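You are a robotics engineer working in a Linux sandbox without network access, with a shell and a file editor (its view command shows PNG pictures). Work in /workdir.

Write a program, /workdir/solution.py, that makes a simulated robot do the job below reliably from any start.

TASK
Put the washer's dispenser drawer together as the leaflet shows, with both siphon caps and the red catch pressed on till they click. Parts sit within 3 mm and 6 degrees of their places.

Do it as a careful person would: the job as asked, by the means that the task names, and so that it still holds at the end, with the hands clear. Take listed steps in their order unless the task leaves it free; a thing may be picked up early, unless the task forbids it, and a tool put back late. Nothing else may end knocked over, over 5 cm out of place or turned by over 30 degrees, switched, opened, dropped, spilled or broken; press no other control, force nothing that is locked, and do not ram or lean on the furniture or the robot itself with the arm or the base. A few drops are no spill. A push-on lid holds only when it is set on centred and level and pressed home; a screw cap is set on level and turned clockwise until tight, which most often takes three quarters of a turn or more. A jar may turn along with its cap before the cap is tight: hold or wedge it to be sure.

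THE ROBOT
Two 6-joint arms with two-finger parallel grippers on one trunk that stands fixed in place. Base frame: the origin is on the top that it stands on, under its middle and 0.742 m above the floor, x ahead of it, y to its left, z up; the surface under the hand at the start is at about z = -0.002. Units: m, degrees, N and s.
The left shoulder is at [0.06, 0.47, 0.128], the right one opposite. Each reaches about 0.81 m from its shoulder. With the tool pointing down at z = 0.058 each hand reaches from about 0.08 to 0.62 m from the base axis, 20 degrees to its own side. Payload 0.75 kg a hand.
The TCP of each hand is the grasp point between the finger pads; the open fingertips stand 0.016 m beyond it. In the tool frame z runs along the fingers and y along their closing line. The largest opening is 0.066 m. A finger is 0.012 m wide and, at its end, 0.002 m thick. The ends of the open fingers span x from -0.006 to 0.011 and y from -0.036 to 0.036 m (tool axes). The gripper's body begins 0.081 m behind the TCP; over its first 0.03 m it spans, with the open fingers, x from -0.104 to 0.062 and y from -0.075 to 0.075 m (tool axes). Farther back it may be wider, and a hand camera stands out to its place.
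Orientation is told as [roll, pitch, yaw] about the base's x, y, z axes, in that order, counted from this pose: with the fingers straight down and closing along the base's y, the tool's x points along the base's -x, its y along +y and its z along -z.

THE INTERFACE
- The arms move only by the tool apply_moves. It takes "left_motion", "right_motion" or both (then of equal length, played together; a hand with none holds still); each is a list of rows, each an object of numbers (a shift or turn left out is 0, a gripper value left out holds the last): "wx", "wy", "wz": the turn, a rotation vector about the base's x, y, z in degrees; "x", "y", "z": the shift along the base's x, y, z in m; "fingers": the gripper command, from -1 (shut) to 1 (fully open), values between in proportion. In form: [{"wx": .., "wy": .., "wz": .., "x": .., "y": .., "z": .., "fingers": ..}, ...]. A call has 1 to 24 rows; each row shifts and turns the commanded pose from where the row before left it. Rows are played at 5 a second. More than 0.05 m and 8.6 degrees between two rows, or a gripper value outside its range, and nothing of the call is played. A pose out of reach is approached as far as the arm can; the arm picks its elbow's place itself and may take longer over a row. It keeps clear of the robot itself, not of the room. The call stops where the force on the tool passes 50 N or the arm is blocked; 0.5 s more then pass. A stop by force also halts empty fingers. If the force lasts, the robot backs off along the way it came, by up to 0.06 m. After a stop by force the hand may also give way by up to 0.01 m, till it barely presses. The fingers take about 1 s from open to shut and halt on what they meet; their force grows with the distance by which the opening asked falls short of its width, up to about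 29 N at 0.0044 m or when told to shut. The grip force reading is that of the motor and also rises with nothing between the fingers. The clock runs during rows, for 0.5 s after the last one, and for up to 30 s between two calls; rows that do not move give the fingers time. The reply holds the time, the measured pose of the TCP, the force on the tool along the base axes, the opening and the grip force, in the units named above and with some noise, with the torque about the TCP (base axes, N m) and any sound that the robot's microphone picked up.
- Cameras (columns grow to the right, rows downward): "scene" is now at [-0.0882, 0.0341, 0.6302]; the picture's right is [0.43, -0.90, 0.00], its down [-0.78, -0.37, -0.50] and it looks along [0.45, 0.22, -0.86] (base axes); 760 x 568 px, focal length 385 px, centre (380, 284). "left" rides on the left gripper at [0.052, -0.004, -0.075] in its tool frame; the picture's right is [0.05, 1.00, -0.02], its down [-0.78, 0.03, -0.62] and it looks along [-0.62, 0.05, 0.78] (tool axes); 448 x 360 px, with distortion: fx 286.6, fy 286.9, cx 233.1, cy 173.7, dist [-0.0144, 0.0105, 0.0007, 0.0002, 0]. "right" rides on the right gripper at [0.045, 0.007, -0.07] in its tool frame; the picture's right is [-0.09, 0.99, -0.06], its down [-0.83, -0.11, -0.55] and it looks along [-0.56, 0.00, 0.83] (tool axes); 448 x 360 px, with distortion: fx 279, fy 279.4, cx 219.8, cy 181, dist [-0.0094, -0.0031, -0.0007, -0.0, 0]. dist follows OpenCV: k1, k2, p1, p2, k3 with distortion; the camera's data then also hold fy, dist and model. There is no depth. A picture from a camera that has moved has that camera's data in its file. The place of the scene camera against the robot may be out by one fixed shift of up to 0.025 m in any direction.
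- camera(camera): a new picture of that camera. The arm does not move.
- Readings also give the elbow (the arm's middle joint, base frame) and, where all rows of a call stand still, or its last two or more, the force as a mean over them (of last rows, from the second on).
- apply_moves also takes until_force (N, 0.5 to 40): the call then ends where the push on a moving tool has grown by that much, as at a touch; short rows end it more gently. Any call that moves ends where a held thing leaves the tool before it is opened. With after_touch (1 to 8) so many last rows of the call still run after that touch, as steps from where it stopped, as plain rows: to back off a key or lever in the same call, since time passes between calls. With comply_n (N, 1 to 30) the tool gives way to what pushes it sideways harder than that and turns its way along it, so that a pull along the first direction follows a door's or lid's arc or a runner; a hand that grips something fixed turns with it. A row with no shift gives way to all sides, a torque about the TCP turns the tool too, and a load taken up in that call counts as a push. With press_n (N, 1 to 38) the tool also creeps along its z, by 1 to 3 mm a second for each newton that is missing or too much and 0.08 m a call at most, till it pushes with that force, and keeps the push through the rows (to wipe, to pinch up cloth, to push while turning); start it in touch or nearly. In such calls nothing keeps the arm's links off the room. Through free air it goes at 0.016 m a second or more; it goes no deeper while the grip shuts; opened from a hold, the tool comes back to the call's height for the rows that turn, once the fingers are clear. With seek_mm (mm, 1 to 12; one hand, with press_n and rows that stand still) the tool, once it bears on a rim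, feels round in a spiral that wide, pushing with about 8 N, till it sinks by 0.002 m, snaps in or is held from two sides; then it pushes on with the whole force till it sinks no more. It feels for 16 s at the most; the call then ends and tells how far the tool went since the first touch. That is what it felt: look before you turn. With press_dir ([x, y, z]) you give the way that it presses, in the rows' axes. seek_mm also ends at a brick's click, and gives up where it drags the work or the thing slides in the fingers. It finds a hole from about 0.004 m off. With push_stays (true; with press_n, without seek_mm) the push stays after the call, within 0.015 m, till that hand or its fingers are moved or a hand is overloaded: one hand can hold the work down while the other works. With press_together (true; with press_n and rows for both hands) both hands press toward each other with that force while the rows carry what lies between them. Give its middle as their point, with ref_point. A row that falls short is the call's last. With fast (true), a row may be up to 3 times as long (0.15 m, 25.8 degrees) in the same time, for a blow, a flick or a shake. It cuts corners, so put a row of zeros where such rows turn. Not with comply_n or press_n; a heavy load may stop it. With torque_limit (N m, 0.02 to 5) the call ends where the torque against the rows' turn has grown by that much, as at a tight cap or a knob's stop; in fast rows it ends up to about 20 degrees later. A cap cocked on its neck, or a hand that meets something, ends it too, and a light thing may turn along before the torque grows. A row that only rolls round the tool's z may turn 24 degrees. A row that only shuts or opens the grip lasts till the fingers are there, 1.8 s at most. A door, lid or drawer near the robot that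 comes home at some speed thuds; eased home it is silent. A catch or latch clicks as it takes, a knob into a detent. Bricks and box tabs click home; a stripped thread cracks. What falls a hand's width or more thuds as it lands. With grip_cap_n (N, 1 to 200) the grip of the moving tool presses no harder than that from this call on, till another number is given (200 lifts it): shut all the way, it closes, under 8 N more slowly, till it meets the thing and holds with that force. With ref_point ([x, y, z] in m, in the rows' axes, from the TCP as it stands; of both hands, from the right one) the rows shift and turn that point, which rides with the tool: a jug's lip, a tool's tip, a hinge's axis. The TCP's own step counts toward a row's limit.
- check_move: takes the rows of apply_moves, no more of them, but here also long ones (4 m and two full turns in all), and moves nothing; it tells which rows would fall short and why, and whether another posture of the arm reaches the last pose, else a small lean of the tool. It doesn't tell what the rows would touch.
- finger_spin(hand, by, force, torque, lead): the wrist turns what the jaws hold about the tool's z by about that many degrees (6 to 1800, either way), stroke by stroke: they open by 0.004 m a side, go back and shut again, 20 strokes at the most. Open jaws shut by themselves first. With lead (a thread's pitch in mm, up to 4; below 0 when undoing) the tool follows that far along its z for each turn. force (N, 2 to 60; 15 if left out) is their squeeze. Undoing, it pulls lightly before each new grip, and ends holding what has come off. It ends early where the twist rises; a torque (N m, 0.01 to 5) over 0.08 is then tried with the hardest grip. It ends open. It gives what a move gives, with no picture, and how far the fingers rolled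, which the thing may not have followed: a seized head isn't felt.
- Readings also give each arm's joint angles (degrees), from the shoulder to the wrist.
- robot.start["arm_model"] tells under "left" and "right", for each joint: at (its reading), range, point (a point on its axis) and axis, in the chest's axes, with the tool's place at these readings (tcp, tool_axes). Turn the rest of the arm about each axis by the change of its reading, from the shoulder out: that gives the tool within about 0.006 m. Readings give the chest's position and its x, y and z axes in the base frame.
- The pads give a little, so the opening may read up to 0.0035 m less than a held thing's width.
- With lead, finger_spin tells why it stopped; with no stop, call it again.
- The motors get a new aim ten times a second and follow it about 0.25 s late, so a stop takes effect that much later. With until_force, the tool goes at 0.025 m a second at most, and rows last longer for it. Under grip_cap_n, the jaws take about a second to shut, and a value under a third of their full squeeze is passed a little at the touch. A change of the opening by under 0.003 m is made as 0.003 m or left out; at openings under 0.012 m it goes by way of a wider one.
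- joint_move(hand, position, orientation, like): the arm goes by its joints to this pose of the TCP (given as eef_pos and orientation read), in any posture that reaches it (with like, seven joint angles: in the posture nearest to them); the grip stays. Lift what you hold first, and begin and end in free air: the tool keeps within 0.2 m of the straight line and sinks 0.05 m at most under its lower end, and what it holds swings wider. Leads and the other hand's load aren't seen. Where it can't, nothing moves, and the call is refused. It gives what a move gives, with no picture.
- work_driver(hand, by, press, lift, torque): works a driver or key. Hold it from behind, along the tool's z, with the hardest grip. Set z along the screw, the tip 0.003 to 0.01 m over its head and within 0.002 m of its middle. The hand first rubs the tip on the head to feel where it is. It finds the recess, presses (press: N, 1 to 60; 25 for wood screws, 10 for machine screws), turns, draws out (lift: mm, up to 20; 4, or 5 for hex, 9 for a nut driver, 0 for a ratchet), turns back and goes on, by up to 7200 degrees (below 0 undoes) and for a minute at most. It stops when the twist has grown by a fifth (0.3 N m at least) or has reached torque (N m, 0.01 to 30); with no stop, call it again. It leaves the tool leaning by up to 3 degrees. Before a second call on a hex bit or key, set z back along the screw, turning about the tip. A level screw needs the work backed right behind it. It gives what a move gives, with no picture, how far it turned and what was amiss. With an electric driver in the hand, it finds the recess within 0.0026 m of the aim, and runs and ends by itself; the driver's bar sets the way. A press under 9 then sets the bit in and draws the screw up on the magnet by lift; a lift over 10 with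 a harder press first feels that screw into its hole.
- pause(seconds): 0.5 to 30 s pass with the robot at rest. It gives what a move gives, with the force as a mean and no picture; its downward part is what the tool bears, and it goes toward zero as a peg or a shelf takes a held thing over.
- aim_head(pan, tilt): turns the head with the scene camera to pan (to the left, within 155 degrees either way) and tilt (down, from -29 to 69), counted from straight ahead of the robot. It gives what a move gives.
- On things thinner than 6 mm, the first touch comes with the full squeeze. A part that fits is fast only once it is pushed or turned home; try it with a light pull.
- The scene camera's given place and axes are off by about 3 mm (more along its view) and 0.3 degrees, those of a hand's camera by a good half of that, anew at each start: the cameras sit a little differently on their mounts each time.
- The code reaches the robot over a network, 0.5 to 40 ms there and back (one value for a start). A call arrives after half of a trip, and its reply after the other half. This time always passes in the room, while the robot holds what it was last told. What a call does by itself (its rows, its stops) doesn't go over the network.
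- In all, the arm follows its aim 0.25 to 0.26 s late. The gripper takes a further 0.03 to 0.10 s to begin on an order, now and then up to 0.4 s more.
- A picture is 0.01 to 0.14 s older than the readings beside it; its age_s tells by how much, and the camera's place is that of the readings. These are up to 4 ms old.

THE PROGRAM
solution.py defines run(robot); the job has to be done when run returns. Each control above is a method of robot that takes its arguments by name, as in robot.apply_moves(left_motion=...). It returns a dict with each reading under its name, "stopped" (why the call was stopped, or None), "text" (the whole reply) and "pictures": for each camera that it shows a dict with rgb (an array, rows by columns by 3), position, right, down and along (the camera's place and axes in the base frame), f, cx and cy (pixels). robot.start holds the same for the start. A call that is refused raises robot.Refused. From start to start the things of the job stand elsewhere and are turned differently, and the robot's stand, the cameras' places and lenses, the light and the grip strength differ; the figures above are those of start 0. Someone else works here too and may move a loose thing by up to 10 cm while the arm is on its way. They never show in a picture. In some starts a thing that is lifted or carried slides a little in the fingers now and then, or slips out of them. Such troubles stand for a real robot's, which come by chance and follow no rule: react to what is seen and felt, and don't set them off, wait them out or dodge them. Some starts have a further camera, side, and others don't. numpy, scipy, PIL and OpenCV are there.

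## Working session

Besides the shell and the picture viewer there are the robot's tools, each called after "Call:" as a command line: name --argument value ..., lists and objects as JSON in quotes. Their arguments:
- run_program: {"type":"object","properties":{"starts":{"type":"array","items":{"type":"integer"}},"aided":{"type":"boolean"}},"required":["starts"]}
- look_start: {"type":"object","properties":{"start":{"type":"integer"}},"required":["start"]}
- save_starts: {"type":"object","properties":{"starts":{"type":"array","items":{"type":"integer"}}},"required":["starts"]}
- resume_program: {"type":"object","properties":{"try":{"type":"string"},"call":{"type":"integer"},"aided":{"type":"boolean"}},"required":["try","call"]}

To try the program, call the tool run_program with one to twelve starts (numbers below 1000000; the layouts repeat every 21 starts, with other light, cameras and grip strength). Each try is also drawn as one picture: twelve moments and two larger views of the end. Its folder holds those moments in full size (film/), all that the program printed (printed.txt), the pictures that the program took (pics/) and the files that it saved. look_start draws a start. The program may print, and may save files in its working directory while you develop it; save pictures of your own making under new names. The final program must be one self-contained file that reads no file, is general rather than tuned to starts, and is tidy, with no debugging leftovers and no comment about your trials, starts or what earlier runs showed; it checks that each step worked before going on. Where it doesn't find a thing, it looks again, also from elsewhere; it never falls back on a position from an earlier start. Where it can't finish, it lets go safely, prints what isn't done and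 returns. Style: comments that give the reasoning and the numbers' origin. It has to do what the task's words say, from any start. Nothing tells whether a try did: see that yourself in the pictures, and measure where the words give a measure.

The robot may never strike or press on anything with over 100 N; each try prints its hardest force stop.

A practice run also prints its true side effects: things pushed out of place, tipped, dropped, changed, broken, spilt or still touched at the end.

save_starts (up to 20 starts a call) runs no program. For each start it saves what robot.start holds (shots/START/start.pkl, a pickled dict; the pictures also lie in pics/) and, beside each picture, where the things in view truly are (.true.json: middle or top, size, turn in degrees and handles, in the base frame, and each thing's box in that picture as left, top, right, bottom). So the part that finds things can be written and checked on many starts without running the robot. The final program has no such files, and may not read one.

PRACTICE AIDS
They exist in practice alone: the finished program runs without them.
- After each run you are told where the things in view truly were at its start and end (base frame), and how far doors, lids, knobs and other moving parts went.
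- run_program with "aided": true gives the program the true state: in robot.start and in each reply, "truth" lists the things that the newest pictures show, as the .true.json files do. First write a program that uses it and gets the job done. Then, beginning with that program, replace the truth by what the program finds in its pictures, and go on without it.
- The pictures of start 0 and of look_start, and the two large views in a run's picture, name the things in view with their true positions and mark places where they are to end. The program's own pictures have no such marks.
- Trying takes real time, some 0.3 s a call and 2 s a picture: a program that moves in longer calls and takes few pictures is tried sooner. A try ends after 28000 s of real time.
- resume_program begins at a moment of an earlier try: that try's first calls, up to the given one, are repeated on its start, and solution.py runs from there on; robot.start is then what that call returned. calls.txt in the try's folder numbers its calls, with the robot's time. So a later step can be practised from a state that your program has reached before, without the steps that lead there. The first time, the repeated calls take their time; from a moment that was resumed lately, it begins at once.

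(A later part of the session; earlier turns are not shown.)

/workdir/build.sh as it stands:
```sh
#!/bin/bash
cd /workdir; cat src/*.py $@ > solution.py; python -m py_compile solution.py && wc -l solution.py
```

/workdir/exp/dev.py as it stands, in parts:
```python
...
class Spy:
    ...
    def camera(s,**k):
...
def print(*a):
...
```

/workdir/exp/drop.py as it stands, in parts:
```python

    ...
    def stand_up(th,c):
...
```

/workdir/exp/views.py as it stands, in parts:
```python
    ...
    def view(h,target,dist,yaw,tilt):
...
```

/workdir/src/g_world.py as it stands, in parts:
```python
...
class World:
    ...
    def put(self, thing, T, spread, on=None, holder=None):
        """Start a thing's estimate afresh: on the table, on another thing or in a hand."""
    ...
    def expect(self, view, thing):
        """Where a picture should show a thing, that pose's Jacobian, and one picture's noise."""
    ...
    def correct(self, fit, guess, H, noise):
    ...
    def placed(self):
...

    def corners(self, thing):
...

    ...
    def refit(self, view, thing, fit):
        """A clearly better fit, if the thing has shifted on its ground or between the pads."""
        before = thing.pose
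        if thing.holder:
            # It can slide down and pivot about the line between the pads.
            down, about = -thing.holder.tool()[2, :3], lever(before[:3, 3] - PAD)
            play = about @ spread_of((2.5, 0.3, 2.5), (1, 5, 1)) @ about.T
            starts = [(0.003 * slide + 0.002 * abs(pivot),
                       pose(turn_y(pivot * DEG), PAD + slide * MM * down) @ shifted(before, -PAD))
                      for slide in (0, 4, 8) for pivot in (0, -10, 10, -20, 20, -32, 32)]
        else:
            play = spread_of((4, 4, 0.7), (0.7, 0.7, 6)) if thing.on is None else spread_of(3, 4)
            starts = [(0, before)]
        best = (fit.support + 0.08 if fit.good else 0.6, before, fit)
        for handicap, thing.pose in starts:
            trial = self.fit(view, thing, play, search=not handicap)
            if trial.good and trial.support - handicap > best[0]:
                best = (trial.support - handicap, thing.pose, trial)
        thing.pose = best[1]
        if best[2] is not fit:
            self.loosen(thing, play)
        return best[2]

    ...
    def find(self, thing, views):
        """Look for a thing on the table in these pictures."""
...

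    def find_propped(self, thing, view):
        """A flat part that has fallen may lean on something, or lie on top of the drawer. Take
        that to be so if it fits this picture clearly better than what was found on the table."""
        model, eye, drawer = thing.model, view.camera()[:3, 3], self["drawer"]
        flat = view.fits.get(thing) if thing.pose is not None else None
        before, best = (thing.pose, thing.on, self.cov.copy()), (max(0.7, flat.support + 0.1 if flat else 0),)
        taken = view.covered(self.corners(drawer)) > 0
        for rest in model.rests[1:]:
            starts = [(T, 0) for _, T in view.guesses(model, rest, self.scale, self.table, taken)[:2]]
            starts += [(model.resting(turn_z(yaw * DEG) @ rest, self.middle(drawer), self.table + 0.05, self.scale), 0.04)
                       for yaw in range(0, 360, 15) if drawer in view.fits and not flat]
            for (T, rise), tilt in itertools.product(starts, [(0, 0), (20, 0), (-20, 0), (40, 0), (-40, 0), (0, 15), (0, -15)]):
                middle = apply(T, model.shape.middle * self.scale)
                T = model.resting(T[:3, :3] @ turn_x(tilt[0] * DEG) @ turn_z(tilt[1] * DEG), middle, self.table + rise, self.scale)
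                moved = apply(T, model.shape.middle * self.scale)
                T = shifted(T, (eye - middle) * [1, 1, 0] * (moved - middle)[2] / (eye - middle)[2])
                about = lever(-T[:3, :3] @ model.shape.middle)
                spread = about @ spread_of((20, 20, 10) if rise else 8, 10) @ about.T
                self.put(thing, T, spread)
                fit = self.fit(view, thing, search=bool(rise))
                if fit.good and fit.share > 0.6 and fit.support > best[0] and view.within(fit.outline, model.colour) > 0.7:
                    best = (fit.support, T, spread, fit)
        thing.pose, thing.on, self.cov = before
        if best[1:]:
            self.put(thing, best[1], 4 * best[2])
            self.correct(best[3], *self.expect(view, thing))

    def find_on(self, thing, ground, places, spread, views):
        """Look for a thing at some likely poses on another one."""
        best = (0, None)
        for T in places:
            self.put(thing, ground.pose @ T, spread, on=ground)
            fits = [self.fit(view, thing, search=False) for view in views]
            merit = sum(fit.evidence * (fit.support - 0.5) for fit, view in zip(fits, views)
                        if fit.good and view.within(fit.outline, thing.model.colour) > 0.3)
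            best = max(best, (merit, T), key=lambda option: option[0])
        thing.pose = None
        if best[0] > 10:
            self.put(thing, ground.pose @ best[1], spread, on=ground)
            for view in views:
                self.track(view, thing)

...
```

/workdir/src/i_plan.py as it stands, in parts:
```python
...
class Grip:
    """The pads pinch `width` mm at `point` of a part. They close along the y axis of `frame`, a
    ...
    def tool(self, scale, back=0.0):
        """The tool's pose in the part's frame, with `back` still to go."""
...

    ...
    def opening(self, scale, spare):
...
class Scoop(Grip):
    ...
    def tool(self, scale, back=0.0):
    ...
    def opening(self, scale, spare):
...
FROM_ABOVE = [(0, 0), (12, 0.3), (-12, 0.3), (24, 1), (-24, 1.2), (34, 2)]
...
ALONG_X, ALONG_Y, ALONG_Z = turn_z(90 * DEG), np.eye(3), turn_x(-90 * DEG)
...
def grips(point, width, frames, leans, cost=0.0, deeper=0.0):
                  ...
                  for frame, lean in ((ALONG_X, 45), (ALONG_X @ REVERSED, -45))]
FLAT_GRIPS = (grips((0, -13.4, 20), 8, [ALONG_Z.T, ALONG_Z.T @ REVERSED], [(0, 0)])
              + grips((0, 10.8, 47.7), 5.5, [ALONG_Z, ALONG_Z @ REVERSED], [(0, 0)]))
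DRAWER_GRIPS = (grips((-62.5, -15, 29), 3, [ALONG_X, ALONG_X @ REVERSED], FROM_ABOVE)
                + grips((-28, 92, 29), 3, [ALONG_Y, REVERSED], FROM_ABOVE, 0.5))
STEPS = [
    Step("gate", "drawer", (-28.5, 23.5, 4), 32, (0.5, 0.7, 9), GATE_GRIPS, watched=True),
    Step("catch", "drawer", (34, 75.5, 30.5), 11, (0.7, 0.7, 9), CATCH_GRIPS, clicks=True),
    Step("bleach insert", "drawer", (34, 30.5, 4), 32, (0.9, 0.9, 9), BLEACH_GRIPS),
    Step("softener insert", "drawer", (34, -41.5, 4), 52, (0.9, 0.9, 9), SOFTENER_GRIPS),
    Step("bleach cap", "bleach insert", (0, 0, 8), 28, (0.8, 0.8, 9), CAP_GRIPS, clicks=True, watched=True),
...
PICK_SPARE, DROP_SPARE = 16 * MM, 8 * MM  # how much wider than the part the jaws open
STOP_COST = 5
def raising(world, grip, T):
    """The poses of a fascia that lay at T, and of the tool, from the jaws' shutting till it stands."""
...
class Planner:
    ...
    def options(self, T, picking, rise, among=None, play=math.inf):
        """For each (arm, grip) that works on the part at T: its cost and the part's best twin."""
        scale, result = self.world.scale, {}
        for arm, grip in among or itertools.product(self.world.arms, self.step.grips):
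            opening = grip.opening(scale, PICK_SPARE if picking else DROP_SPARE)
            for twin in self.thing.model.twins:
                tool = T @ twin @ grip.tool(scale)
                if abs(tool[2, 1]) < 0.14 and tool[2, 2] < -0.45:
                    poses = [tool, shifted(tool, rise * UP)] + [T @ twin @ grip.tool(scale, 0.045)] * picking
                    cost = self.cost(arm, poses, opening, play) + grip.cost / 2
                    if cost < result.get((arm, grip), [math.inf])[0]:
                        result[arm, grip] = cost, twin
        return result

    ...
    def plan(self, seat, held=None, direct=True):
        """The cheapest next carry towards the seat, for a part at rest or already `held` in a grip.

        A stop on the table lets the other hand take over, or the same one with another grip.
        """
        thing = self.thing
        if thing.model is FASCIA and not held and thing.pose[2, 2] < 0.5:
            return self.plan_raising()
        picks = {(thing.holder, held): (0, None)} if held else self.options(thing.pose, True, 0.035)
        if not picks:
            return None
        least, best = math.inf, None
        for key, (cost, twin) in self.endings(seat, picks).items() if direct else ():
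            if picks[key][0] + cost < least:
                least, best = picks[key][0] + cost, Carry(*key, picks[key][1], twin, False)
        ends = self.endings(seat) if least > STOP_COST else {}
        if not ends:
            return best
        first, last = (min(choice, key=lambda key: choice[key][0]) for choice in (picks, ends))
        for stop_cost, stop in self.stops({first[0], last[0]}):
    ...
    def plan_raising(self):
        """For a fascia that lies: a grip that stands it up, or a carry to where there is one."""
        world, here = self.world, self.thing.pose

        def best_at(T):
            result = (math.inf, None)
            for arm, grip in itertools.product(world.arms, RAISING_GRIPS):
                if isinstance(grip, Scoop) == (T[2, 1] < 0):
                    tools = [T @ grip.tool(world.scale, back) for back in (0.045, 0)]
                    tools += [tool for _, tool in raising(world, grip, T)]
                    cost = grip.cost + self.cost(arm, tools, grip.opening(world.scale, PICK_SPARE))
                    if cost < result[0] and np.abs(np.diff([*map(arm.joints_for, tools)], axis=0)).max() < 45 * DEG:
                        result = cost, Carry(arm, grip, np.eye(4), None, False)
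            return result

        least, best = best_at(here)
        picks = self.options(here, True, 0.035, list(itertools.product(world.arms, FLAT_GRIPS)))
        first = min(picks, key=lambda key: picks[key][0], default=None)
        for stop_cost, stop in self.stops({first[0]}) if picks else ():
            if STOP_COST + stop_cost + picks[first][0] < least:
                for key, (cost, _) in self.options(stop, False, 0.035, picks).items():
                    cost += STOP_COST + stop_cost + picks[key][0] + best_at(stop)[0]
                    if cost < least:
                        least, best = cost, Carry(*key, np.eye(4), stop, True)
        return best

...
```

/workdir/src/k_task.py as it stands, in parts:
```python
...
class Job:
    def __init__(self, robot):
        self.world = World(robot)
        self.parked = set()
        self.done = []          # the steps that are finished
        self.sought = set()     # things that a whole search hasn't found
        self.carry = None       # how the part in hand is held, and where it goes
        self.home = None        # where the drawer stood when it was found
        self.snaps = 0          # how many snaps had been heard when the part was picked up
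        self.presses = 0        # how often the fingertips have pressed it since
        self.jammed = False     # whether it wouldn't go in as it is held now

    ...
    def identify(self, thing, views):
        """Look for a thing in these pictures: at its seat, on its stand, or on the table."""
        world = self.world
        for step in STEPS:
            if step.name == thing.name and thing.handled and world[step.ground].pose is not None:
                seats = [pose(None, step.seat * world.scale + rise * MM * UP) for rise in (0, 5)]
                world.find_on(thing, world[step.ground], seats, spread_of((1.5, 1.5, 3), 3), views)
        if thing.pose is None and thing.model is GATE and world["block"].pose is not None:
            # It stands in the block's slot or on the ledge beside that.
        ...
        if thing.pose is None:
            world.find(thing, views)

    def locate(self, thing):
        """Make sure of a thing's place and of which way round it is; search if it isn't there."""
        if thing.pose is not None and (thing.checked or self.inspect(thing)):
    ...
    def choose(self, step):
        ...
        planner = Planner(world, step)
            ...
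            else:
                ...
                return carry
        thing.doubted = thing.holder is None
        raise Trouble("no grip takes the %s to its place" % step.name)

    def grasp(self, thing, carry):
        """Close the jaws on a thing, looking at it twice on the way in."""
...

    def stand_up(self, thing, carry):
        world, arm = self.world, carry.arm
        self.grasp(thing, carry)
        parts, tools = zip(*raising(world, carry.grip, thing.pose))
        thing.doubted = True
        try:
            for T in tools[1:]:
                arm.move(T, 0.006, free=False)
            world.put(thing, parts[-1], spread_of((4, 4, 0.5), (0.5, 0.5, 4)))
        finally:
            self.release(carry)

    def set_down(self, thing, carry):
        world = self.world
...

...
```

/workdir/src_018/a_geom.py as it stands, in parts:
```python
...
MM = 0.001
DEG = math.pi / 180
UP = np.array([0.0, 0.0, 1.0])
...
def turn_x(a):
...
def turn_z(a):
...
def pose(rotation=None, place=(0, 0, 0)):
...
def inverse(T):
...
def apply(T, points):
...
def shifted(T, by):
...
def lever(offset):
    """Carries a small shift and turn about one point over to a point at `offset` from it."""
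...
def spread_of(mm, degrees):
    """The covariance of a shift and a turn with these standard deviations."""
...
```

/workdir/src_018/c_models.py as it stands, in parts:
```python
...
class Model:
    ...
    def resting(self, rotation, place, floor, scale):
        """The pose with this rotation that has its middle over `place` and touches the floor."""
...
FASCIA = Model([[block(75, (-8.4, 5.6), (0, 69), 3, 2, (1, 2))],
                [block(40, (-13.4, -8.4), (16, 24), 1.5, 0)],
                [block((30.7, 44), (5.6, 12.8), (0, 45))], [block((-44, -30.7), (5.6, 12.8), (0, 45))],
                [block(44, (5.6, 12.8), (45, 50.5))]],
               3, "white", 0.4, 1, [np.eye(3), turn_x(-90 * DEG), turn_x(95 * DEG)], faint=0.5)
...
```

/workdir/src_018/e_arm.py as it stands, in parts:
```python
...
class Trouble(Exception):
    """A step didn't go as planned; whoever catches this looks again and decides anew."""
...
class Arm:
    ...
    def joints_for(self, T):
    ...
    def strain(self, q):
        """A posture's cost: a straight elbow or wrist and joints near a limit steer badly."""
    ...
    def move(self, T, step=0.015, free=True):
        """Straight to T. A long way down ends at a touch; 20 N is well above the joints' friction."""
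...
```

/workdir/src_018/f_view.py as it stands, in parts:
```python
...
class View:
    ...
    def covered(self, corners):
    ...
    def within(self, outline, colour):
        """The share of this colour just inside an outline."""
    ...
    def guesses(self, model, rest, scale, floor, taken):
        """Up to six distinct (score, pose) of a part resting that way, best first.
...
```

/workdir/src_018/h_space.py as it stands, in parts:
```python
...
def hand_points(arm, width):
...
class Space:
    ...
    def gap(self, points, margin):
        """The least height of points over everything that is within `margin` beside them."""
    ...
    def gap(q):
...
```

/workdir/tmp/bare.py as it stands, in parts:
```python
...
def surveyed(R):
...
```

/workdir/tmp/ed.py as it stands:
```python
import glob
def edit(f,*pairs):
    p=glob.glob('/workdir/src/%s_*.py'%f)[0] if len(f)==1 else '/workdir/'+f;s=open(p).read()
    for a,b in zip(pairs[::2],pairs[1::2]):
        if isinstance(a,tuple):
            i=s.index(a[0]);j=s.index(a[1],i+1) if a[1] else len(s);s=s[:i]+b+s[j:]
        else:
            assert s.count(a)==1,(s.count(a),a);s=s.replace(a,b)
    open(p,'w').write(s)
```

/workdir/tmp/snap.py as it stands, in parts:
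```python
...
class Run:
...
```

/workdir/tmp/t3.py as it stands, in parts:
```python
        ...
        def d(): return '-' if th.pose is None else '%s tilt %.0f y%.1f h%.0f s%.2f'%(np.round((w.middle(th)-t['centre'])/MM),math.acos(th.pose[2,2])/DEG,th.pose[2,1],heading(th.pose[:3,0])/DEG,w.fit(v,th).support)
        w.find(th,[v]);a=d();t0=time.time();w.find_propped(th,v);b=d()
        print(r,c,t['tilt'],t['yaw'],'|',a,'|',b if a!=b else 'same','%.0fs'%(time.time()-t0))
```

View /workdir/tmp/a.png

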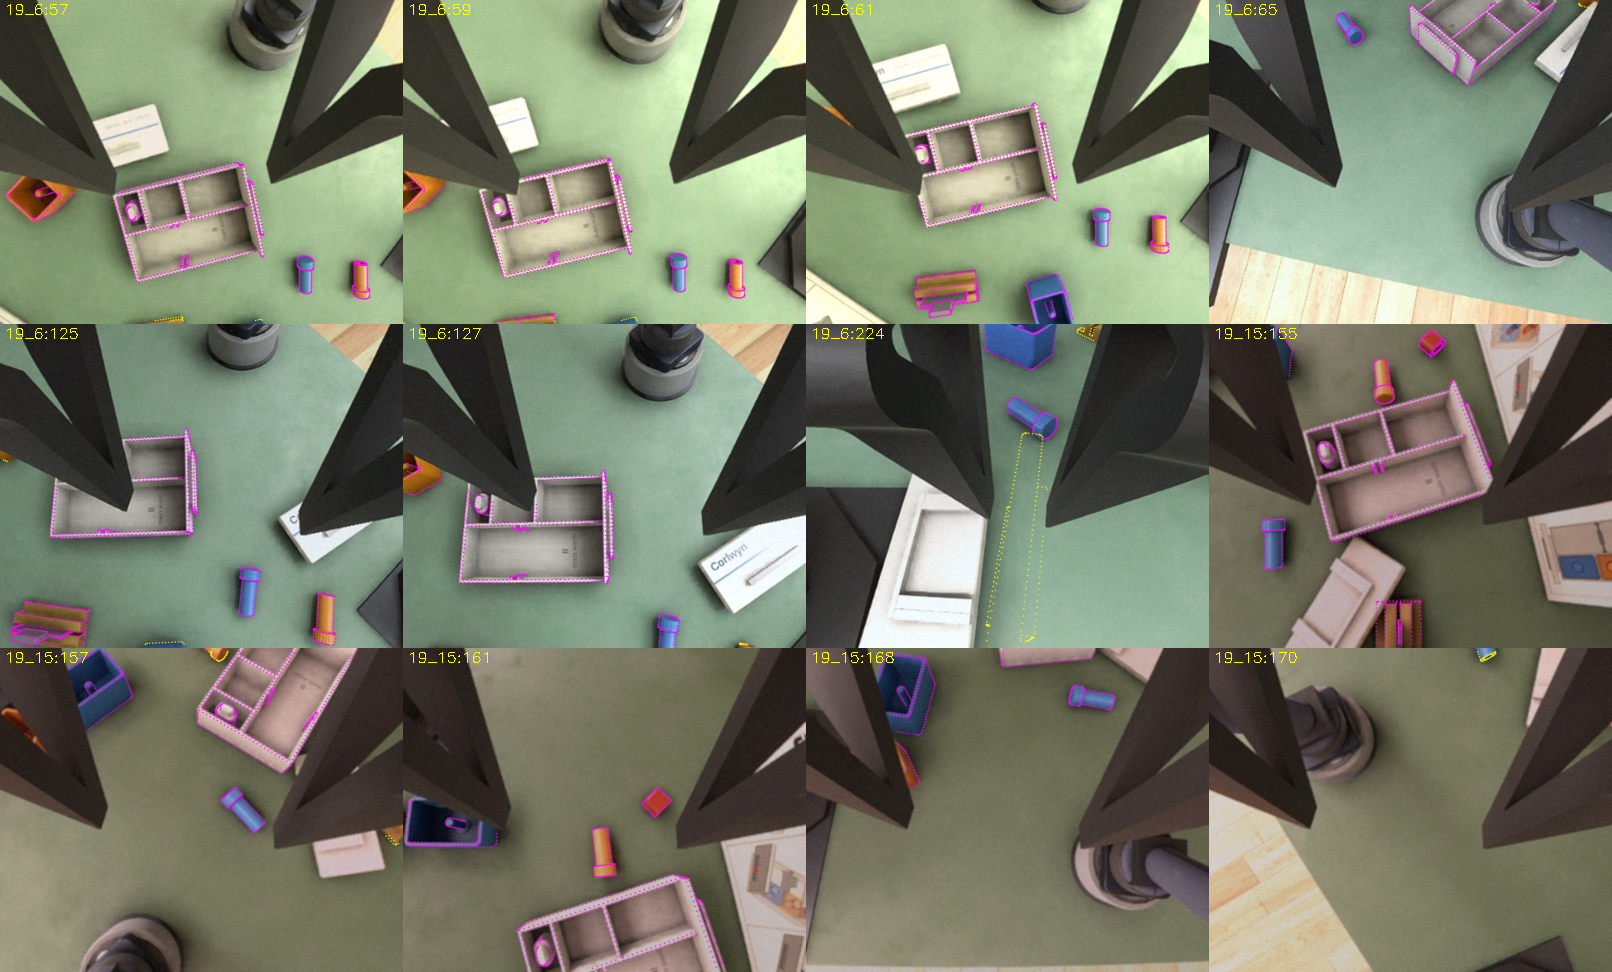

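```bash
cd /workdir/tmp && export OMP_NUM_THREADS=1 OPENBLAS_NUM_THREADS=1 && cat > e1.py <<'E'
from ed import edit
edit('g',('    def find_propped(self','    def find_on(self'),'''    def find_propped(self, thing, view):
        """Look for a flat part that has fallen so that it leans on something or lies on the drawer."""
        model, eye, drawer = thing.model, view.camera()[:3, 3], self["drawer"]
        centre, starts, best = model.shape.middle * self.scale, [], (0.72,)
        tilts = [turn_x(a * DEG) for a in (0, 20, -20, 40, -40)] + [turn_z(a * DEG) for a in (15, -15)]
        taken, uncovered = view.covered(self.corners(drawer)) > 0, self.fit(view, drawer).support
        for rest in model.rests[1:]:
            for _, T in view.guesses(model, rest, self.scale, self.table, taken)[:2]:
                starts.append((T[:3, :3], apply(T, centre), 0))
            for yaw in range(0, 360, 15) if uncovered else ():
                starts.append((turn_z(yaw * DEG) @ rest, self.middle(drawer) + 0.04 * UP, 0.05))
        for (rotation, middle, rise), tilt in itertools.product(starts, tilts):
            T = model.resting(rotation @ tilt, middle, self.table + rise, self.scale)
            T = shifted(T, (eye - middle) * [1, 1, 0] * (apply(T, centre) - middle)[2] / (eye - middle)[2])
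            about = lever(-T[:3, :3] @ centre)
            spread = about @ spread_of((20, 20, 10) if rise else 8, 10) @ about.T
            self.put(thing, T, spread)
            fit = self.fit(view, thing, search=bool(rise))
            if fit.good and fit.share > 0.8 and fit.support > best[0] and view.within(fit.outline, model.colour) > 0.7:
                # The drawer's own edges can pass for it; if it lay there, it would hide those between.
                thing.pose = view.camera() @ fit.pose
                if not rise or self.fit(view, drawer).support > uncovered + 0.06:
                    best = (fit.support, thing.pose, spread, fit)
        thing.pose = None
        if best[1:]:
            self.put(thing, best[1], best[2])
            self.correct(best[3], *self.expect(view, thing))

''','''        else:
            play = spread_of((4, 4, 0.7), (0.7, 0.7, 6)) if thing.on is None else spread_of(3, 4)
''','''        else:
            level = thing.on is None and not (thing.model is FASCIA and before[2, 2] < 0.9)
            play = spread_of((4, 4, 0.7), (0.7, 0.7, 6)) if level else spread_of(3, 4)
''')
edit('k','''            world.find(thing, views)
''','''            world.find(thing, views)
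        if thing.pose is None and thing.model is FASCIA and thing.handled and thing in self.sought:
            world.find_propped(thing, views[-1])
''',('    def stand_up(self','    def set_down(self'),'''    def stand_up(self, thing, carry):
        world, arm = self.world, carry.arm
        self.grasp(thing, carry)
        parts, tools = zip(*raising(world, carry.grip, thing.pose))
        world.put(thing, inverse(tools[0]) @ parts[0], spread_of((2, 0.7, 2), 2), holder=arm)
        self.jammed = True  # by so little of its edge, it isn't to be taken to its seat
        # Its foot would catch on the table, so it is turned 15 mm above that.
        for T in tools:
            arm.move(shifted(T, 0.015 * UP), 0.006, free=False)
        self.set_down(thing, carry._replace(goal=parts[-1]))

''','''        thing.doubted = thing.holder is None
        raise Trouble("no grip''','''        for other in world.placed():  # what seems to be in the way may have been moved
            other.doubted |= np.linalg.norm(world.middle(other) - world.middle(thing)) < 0.15
        raise Trouble("no grip''',"# whether it wouldn't go in as it is held now","# whether it needs another grip to go in")
edit('i','''FLAT_GRIPS = (grips((0, -13.4, 20), 8, [ALONG_Z.T, ALONG_Z.T @ REVERSED], [(0, 0)])
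              + grips((0, 10.8, 47.7), 5.5, [ALONG_Z, ALONG_Z @ REVERSED], [(0, 0)]))
''','''FLAT_GRIPS = [Grip((0, y * (1 + abs(lean) / 200), z), width, frame @ side, lean, cost, 0)
              for y, z, width, frame in ((-13, 20, 8, ALONG_Z.T), (10.5, 47.7, 5.5, ALONG_Z))
              for side in (ALONG_Y, REVERSED) for lean, cost in FROM_ABOVE]
''','''                if abs(tool[2, 1]) < 0.14 and tool[2, 2] < -0.45:''','''                if (abs(tool[2, 1]) < 0.14 or self.thing.model is FASCIA) and tool[2, 2] < -0.45:''',
'''        if thing.model is FASCIA and not held and thing.pose[2, 2] < 0.5:
            return self.plan_raising()
''','','''        if not picks:
            return None
''','''        if not picks:
            return self.plan_raising() if thing.model is FASCIA else None
''','''        least, best = best_at(here)
''','''        flat = abs(here[2, 1]) > 0.99 and world.middle(self.thing)[2] < world.table + 0.018
        least, best = best_at(here) if flat else (math.inf, None)
''')
E
python e1.py; sed -i 's/w.find_propped(th,v);b/th.pose is None and w.find_propped(th,v);b/' t3.py; python t3.py 19_15:151:6 & python t3.py 19_6:61:1 19_6:127:1 19_2:57:2 > o2; wait; cat o2
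cat > t4.py <<'E'
from bare import *
for r in sys.argv[1:]:
    R=Run(r);b=surveyed(R)[0].bare;C=sorted(k for k in R.snap if k!='chk');c=C[-1];w=R.world(c);w.bare=b;th=w['fascia']
    P=Planner(w,STEPS[-1]);k=P.plan_raising();print(r,k and (k.arm.hand,k.is_stop))
    for arm in w.arms:
        o=[]
        for i,g in enumerate(FLAT_GRIPS):
            T=th.pose@g.tool(w.scale);pts=hand_points(arm,g.opening(w.scale,PICK_SPARE));tips=pts[:,2]>-.015;p=apply(T,pts)
            if T[2,2]<0: o.append('%.1f/%.0f/%.0f'%(arm.strain(arm.joints_for(T)),P.space.gap(p[tips],0)/MM,P.space.gap(p[~tips],.004)/MM))
        print(arm.hand,*o)
E
python t4.py 19_6
```

```text
19_15 151 73 55.0 | - | [ 0.  1. -0.] tilt 71 y0.9 h55 s0.79 13s
19_15 153 73 55.0 | - | [ 1.  1. -1.] tilt 74 y1.0 h55 s0.85 11s
19_15 155 73 55.0 | - | same 14s
19_15 157 73 55.0 | - | same 9s
19_15 159 73 55.0 | - | [ 1.  1. -1.] tilt 73 y1.0 h55 s0.76 7s
19_15 161 73 55.0 | - | same 9s
19_6 61 90 143.0 | - | same 13s
19_6 127 90 169.0 | - | same 11s
19_2 57 96 -174.0 | - | same 10s
19_2 59 96 -174.0 | - | same 12s
19_6 None
left 0.4/-56/-76 0.8/-58/-94 0.0/-55/-65 1.0/-59/-102 0.6/-55/-49 0.8/-61/-110 0.3/-52/-68 0.0/-54/-46 0.8/-55/-92 0.0/-58/-51 1.0/-55/-98 0.0/-58/-55
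right inf/-56/-76 inf/-58/-94 inf/-55/-65 inf/-59/-102 inf/-55/-49 inf/-61/-110 inf/-52/-68 inf/-54/-46 inf/-55/-92 inf/-58/-51 inf/-55/-98 inf/-58/-55
```

```bash
cd /workdir/tmp && export OMP_NUM_THREADS=1 OPENBLAS_NUM_THREADS=1 && cat > e1.py <<'E'
from ed import edit
edit('i',('FLAT_GRIPS = [','DRAWER_GRIPS'),'''FLAT_HOLDS = [((0, -13.2, 20), 8, ALONG_Z.T), ((0, 10.7, 47.7), 5.5, ALONG_Z),
              ((-37.3, 10.7, 28), 13.3, ALONG_Z @ ALONG_X), ((37.3, 10.7, 28), 13.3, ALONG_Z @ ALONG_X)]
FLAT_GRIPS = [Grip(point, width, frame @ side, lean, cost + abs(point[0]) / 10, -abs(lean) / 15)
              for point, width, frame in FLAT_HOLDS for side in (ALONG_Y, REVERSED) for lean, cost in FROM_ABOVE]
''','by its handle or by the bridge between the guides.','by its handle, a guide or the bridge between those.')
E
python e1.py; python t4.py 19_6 | cut -c1-200; python t1.py; cd ..; ./build.sh exp/dev.py exp/drop.py
```

```text
19_6 ('left', True)
left 0.4/-56/-76 0.8/-57/-93 0.0/-54/-64 1.0/-59/-101 0.6/-54/-48 0.8/-61/-110 0.3/-52/-68 0.0/-54/-46 0.7/-54/-91 0.0/-57/-50 1.0/-54/-98 0.0/-58/-55 0.0/17/7 0.0/18/20 0.3/17/-7 0.0/18/46 1.5/17/-31
right inf/-56/-76 inf/-57/-93 inf/-54/-64 inf/-59/-101 inf/-54/-48 inf/-61/-110 inf/-52/-68 inf/-54/-46 inf/-54/-91 inf/-57/-50 inf/-54/-98 inf/-58/-55 inf/17/10 inf/18/22 inf/17/-4 inf/18/46 inf/17/-
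18_6 [ 0.269 -0.076  0.008] -166.59407391429343 [-0. -1. -0.] 1.4305676224852828 [0.267, -0.076, 0.009] -167.0
['rstop', 'rUP', 'rUP', 'rUP', 'rUP', 'rUP', 'rUP', 'rstop', 'rstop', 'rUP', 'rUP', 'rstop', 'rstop', 'rUP', 'rUP', 'rstop'] 21.72915530204773
18_15 [ 0.168 -0.053  0.011] -1.00984005640888 [-0.003 -1.     0.009] 1.1702240243907274 [0.166, -0.052, 0.011] -1.0
['lUP', 'rstop', 'rstop', 'rUP', 'rUP', 'rUP', 'rUP', 'rstop', 'rstop', 'rUP', 'rUP', 'lstop', 'lstop', 'rUP', 'lstop', 'rstop'] 41.06635403633118
13_2 [0.329 0.218 0.008] -151.34091453210675 [-0.002 -1.     0.009] 0.03539028229859653 [0.332, 0.219, 0.006] -151.0
['lstop', 'lUP', 'lstop', 'lUP', 'lUP', 'lstop', 'lstop', 'lstop', 'lUP', 'lstop', 'lstop', 'lstop', 'lUP', 'lstop', 'lstop', 'lstop'] 26.058212518692017
17_9 [ 0.226 -0.167  0.005] 122.12119240927704 [ 0.005 -1.     0.012] 1.5561820081182258 [0.228, -0.165, 0.005] 122.0
['rUP', 'rUP', 'rUP', 'rUP', 'rUP', 'rUP', 'rUP', 'rUP', 'rUP', 'rUP', 'rUP', 'rstop', 'rstop', 'rUP', 'rUP', 'rstop'] 21.554024696350098
2338 solution.py
```

```bash
cd /workdir/tmp && cat > e1.py <<'E'
from ed import edit
edit('i','''                for key, (cost, _) in self.options(stop, False, 0.035, picks).items():
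                    cost += STOP_COST + stop_cost + picks[key][0] + best_at(stop)[0]
                    if cost < least:
''','''                drops = self.options(stop, False, 0.035, picks)
                if drops:
                    key = min(drops, key=lambda key: picks[key][0] + drops[key][0])
                    cost = STOP_COST + stop_cost + picks[key][0] + drops[key][0] + best_at(stop)[0]
                    if cost < least:
''')
E
python e1.py; cd ..; ./build.sh exp/dev.py exp/drop.py
```

```text
2340 solution.py
```

Call:
run_program --starts '[6,15,2,9]' --aided true

```text
start 6: the program ran to its end; ended at 348 s after 296 calls; force stops 0; side effects: none; picture: runs/020_start6/film.png
truly, at the start (base frame, m): dispenser drawer middle [0.272, 0.07, 0.023], turned -131.0 degrees; softener insert middle [0.382, 0.267, 0.018], turned 141.0 degrees; bleach insert middle [0.351, -0.108, 0.018], turned -100.0 degrees; liquid gate middle [0.45, 0.134, 0.027], turned 133.0 degrees; fascia panel middle [0.201, -0.125, 0.029], turned -167.0 degrees; softener siphon cap middle [0.246, 0.26, 0.007], turned 41.0 degrees; bleach siphon cap middle [0.203, 0.339, 0.007], turned -142.0 degrees; release catch middle [0.392, -0.311, 0.005], turned -148.0 degrees; slotted block middle [0.45, 0.134, 0.006], turned -47.0 degrees; dispenser drawer leaflet middle [0.64, 0.075, 0.128], turned -92.0 degrees
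truly, at the end (base frame, m): dispenser drawer middle [0.273, 0.068, 0.023], turned -130.0 degrees; softener insert middle [0.382, 0.267, 0.018], turned 141.0 degrees; bleach insert middle [0.351, -0.108, 0.018], turned -100.0 degrees; liquid gate middle [0.45, 0.134, 0.027], turned 133.0 degrees; fascia panel middle [0.202, 0.128, 0.032], turned -130.0 degrees; softener siphon cap middle [0.246, 0.26, 0.007], turned 41.0 degrees; bleach siphon cap middle [0.203, 0.339, 0.007], turned -142.0 degrees; release catch middle [0.392, -0.311, 0.005], turned -148.0 degrees; slotted block middle [0.45, 0.134, 0.006], turned -47.0 degrees; dispenser drawer leaflet middle [0.64, 0.075, 0.128], turned -92.0 degrees
TA dropped
TA dropped
['D', 'back', 't0', 'D', 'face', 't0']
snaps 0 thuds 0
VERDICT 6

start 15: the program ran to its end; ended at 1110 s after 973 calls; force stops 0; side effects: none; picture: runs/020_start15/film.png
truly, at the start (base frame, m): dispenser drawer middle [0.4, 0.106, 0.027], turned 104.0 degrees; softener insert middle [0.186, 0.289, 0.022], turned 86.0 degrees; bleach insert middle [0.083, 0.293, 0.022], turned 123.0 degrees; liquid gate middle [0.352, -0.08, 0.031], turned 89.0 degrees; fascia panel middle [0.168, -0.227, 0.034], turned -38.0 degrees; softener siphon cap middle [0.204, 0.039, 0.009], turned -85.0 degrees; bleach siphon cap middle [0.358, 0.243, 0.009], turned 92.0 degrees; release catch middle [0.43, 0.3, 0.007], turned -139.0 degrees; slotted block middle [0.352, -0.08, 0.008], turned -91.0 degrees; dispenser drawer leaflet middle [0.609, 0.154, 0.123], turned -84.0 degrees
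truly, at the end (base frame, m): dispenser drawer middle [0.371, 0.122, 0.027], turned 104.0 degrees; softener insert middle [0.186, 0.289, 0.022], turned 86.0 degrees; bleach insert middle [0.083, 0.293, 0.022], turned 123.0 degrees; liquid gate middle [0.352, -0.08, 0.031], turned 89.0 degrees; fascia panel middle [0.261, -0.201, 0.034], turned 65.0 degrees; softener siphon cap middle [0.244, 0.11, 0.009], turned 66.0 degrees; bleach siphon cap middle [0.358, 0.243, 0.009], turned 92.0 degrees; release catch middle [0.43, 0.3, 0.007], turned -139.0 degrees; slotted block middle [0.352, -0.08, 0.008], turned -91.0 degrees; descaler sachets box middle [0.512, 0.674, 0.075], turned -117.0 degrees
TA dropped
TA the grip on the fascia missed
TA the grip on the fascia missed
TA the fascia isn't where it was
TA the grip on the fascia missed
TA the grip on the fascia missed
TA the fascia isn't where it was
TA the fascia isn't where it was
TA the grip on the fascia missed
TA the grip on the fascia missed
TA the fascia isn't where it was
TA the fascia isn't where it was
TA stopped in row 11 (right hand): the held thing left the tool
TA the fascia isn't where it was
TA the fascia isn't where it was
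33 tries weren't enough
['D', 'face', 't96', 'back', 't180']
snaps 0 thuds 0
VERDICT 7

start 2: the program ran to its end; ended at 780 s after 778 calls; force stops 0; side effects: none; picture: runs/020_start2/film.png
truly, at the start (base frame, m): dispenser drawer middle [0.139, 0.144, 0.021], turned 164.0 degrees; softener insert middle [0.322, -0.007, 0.016], turned -166.0 degrees; bleach insert middle [0.188, 0.323, 0.016], turned 106.0 degrees; liquid gate middle [0.328, 0.369, 0.025], turned 29.0 degrees; fascia panel middle [0.208, -0.021, 0.028], turned -122.0 degrees; softener siphon cap middle [0.309, 0.204, 0.004], turned -117.0 degrees; bleach siphon cap middle [0.3, 0.12, 0.004], turned -23.0 degrees; release catch middle [0.333, 0.428, 0.002], turned 174.0 degrees; slotted block middle [0.329, 0.35, 0.003], turned -154.0 degrees; dispenser drawer leaflet middle [0.56, 0.205, 0.122], turned -85.0 degrees
truly, at the end (base frame, m): dispenser drawer middle [0.137, 0.14, 0.021], turned 162.0 degrees; softener insert middle [0.322, -0.007, 0.016], turned -166.0 degrees; bleach insert middle [0.186, 0.407, 0.016], turned 168.0 degrees; liquid gate middle [0.346, 0.389, 0.025], turned 24.0 degrees; fascia panel middle [0.219, 0.318, 0.005], turned 169.0 degrees; softener siphon cap middle [0.309, 0.204, 0.004], turned -117.0 degrees; bleach siphon cap middle [0.3, 0.12, 0.004], turned -23.0 degrees; slotted block middle [0.347, 0.371, 0.003], turned -159.0 degrees; dispenser drawer leaflet middle [0.56, 0.205, 0.122], turned -85.0 degrees; descaler sachets box middle [0.504, 0.656, 0.077], turned -113.0 degrees
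TA dropped
TA no grip takes the fascia to its place
TA the grip on the fascia missed
TA the grip on the fascia missed
33 tries weren't enough
['D']
snaps 0 thuds 0
VERDICT 7

start 9: the program ran to its end; ended at 1035 s after 880 calls; force stops 0; side effects: none; picture: runs/020_start9/film.png
truly, at the start (base frame, m): dispenser drawer middle [0.193, 0.163, 0.02], turned -29.0 degrees; softener insert middle [0.267, 0.457, 0.015], turned -49.0 degrees; bleach insert middle [0.414, 0.322, 0.015], turned 130.0 degrees; liquid gate middle [0.397, 0.002, 0.023], turned 86.0 degrees; fascia panel middle [0.253, -0.058, 0.026], turned 125.0 degrees; softener siphon cap middle [0.15, 0.334, 0.003], turned 82.0 degrees; bleach siphon cap middle [0.404, 0.16, 0.003], turned 159.0 degrees; release catch middle [0.392, 0.234, 0.001], turned 49.0 degrees; dispenser drawer leaflet middle [0.602, 0.319, 0.124], turned -79.0 degrees
truly, at the end (base frame, m): dispenser drawer middle [0.193, 0.167, 0.02], turned -30.0 degrees; softener insert middle [0.267, 0.457, 0.015], turned -49.0 degrees; bleach insert middle [0.414, 0.322, 0.015], turned 130.0 degrees; liquid gate middle [0.397, 0.002, 0.023], turned 86.0 degrees; fascia panel middle [0.145, 0.083, 0.029], turned -30.0 degrees; softener siphon cap middle [0.15, 0.334, 0.003], turned 82.0 degrees; bleach siphon cap middle [0.511, 0.174, 0.003], turned 36.0 degrees; release catch middle [0.507, 0.234, 0.001], turned 11.0 degrees; slotted block middle [0.397, 0.002, 0.002], turned -94.0 degrees
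TA dropped
TA dropped
TA no grip takes the fascia to its place
TA no grip takes the fascia to its place
TA the grip on the fascia missed
TA dropped
TA stopped in row 6 (left hand): the held thing left the tool
TA the grip on the fascia missed
TA stopped in row 21 (left hand): the held thing left the tool
TA the catch hasn't been found yet
['D', 'D', 'face', 't96', 'face', 't96', 'back', 'face', 't1', 'D', 'back', 't0']
snaps 0 thuds 1
VERDICT 6
```

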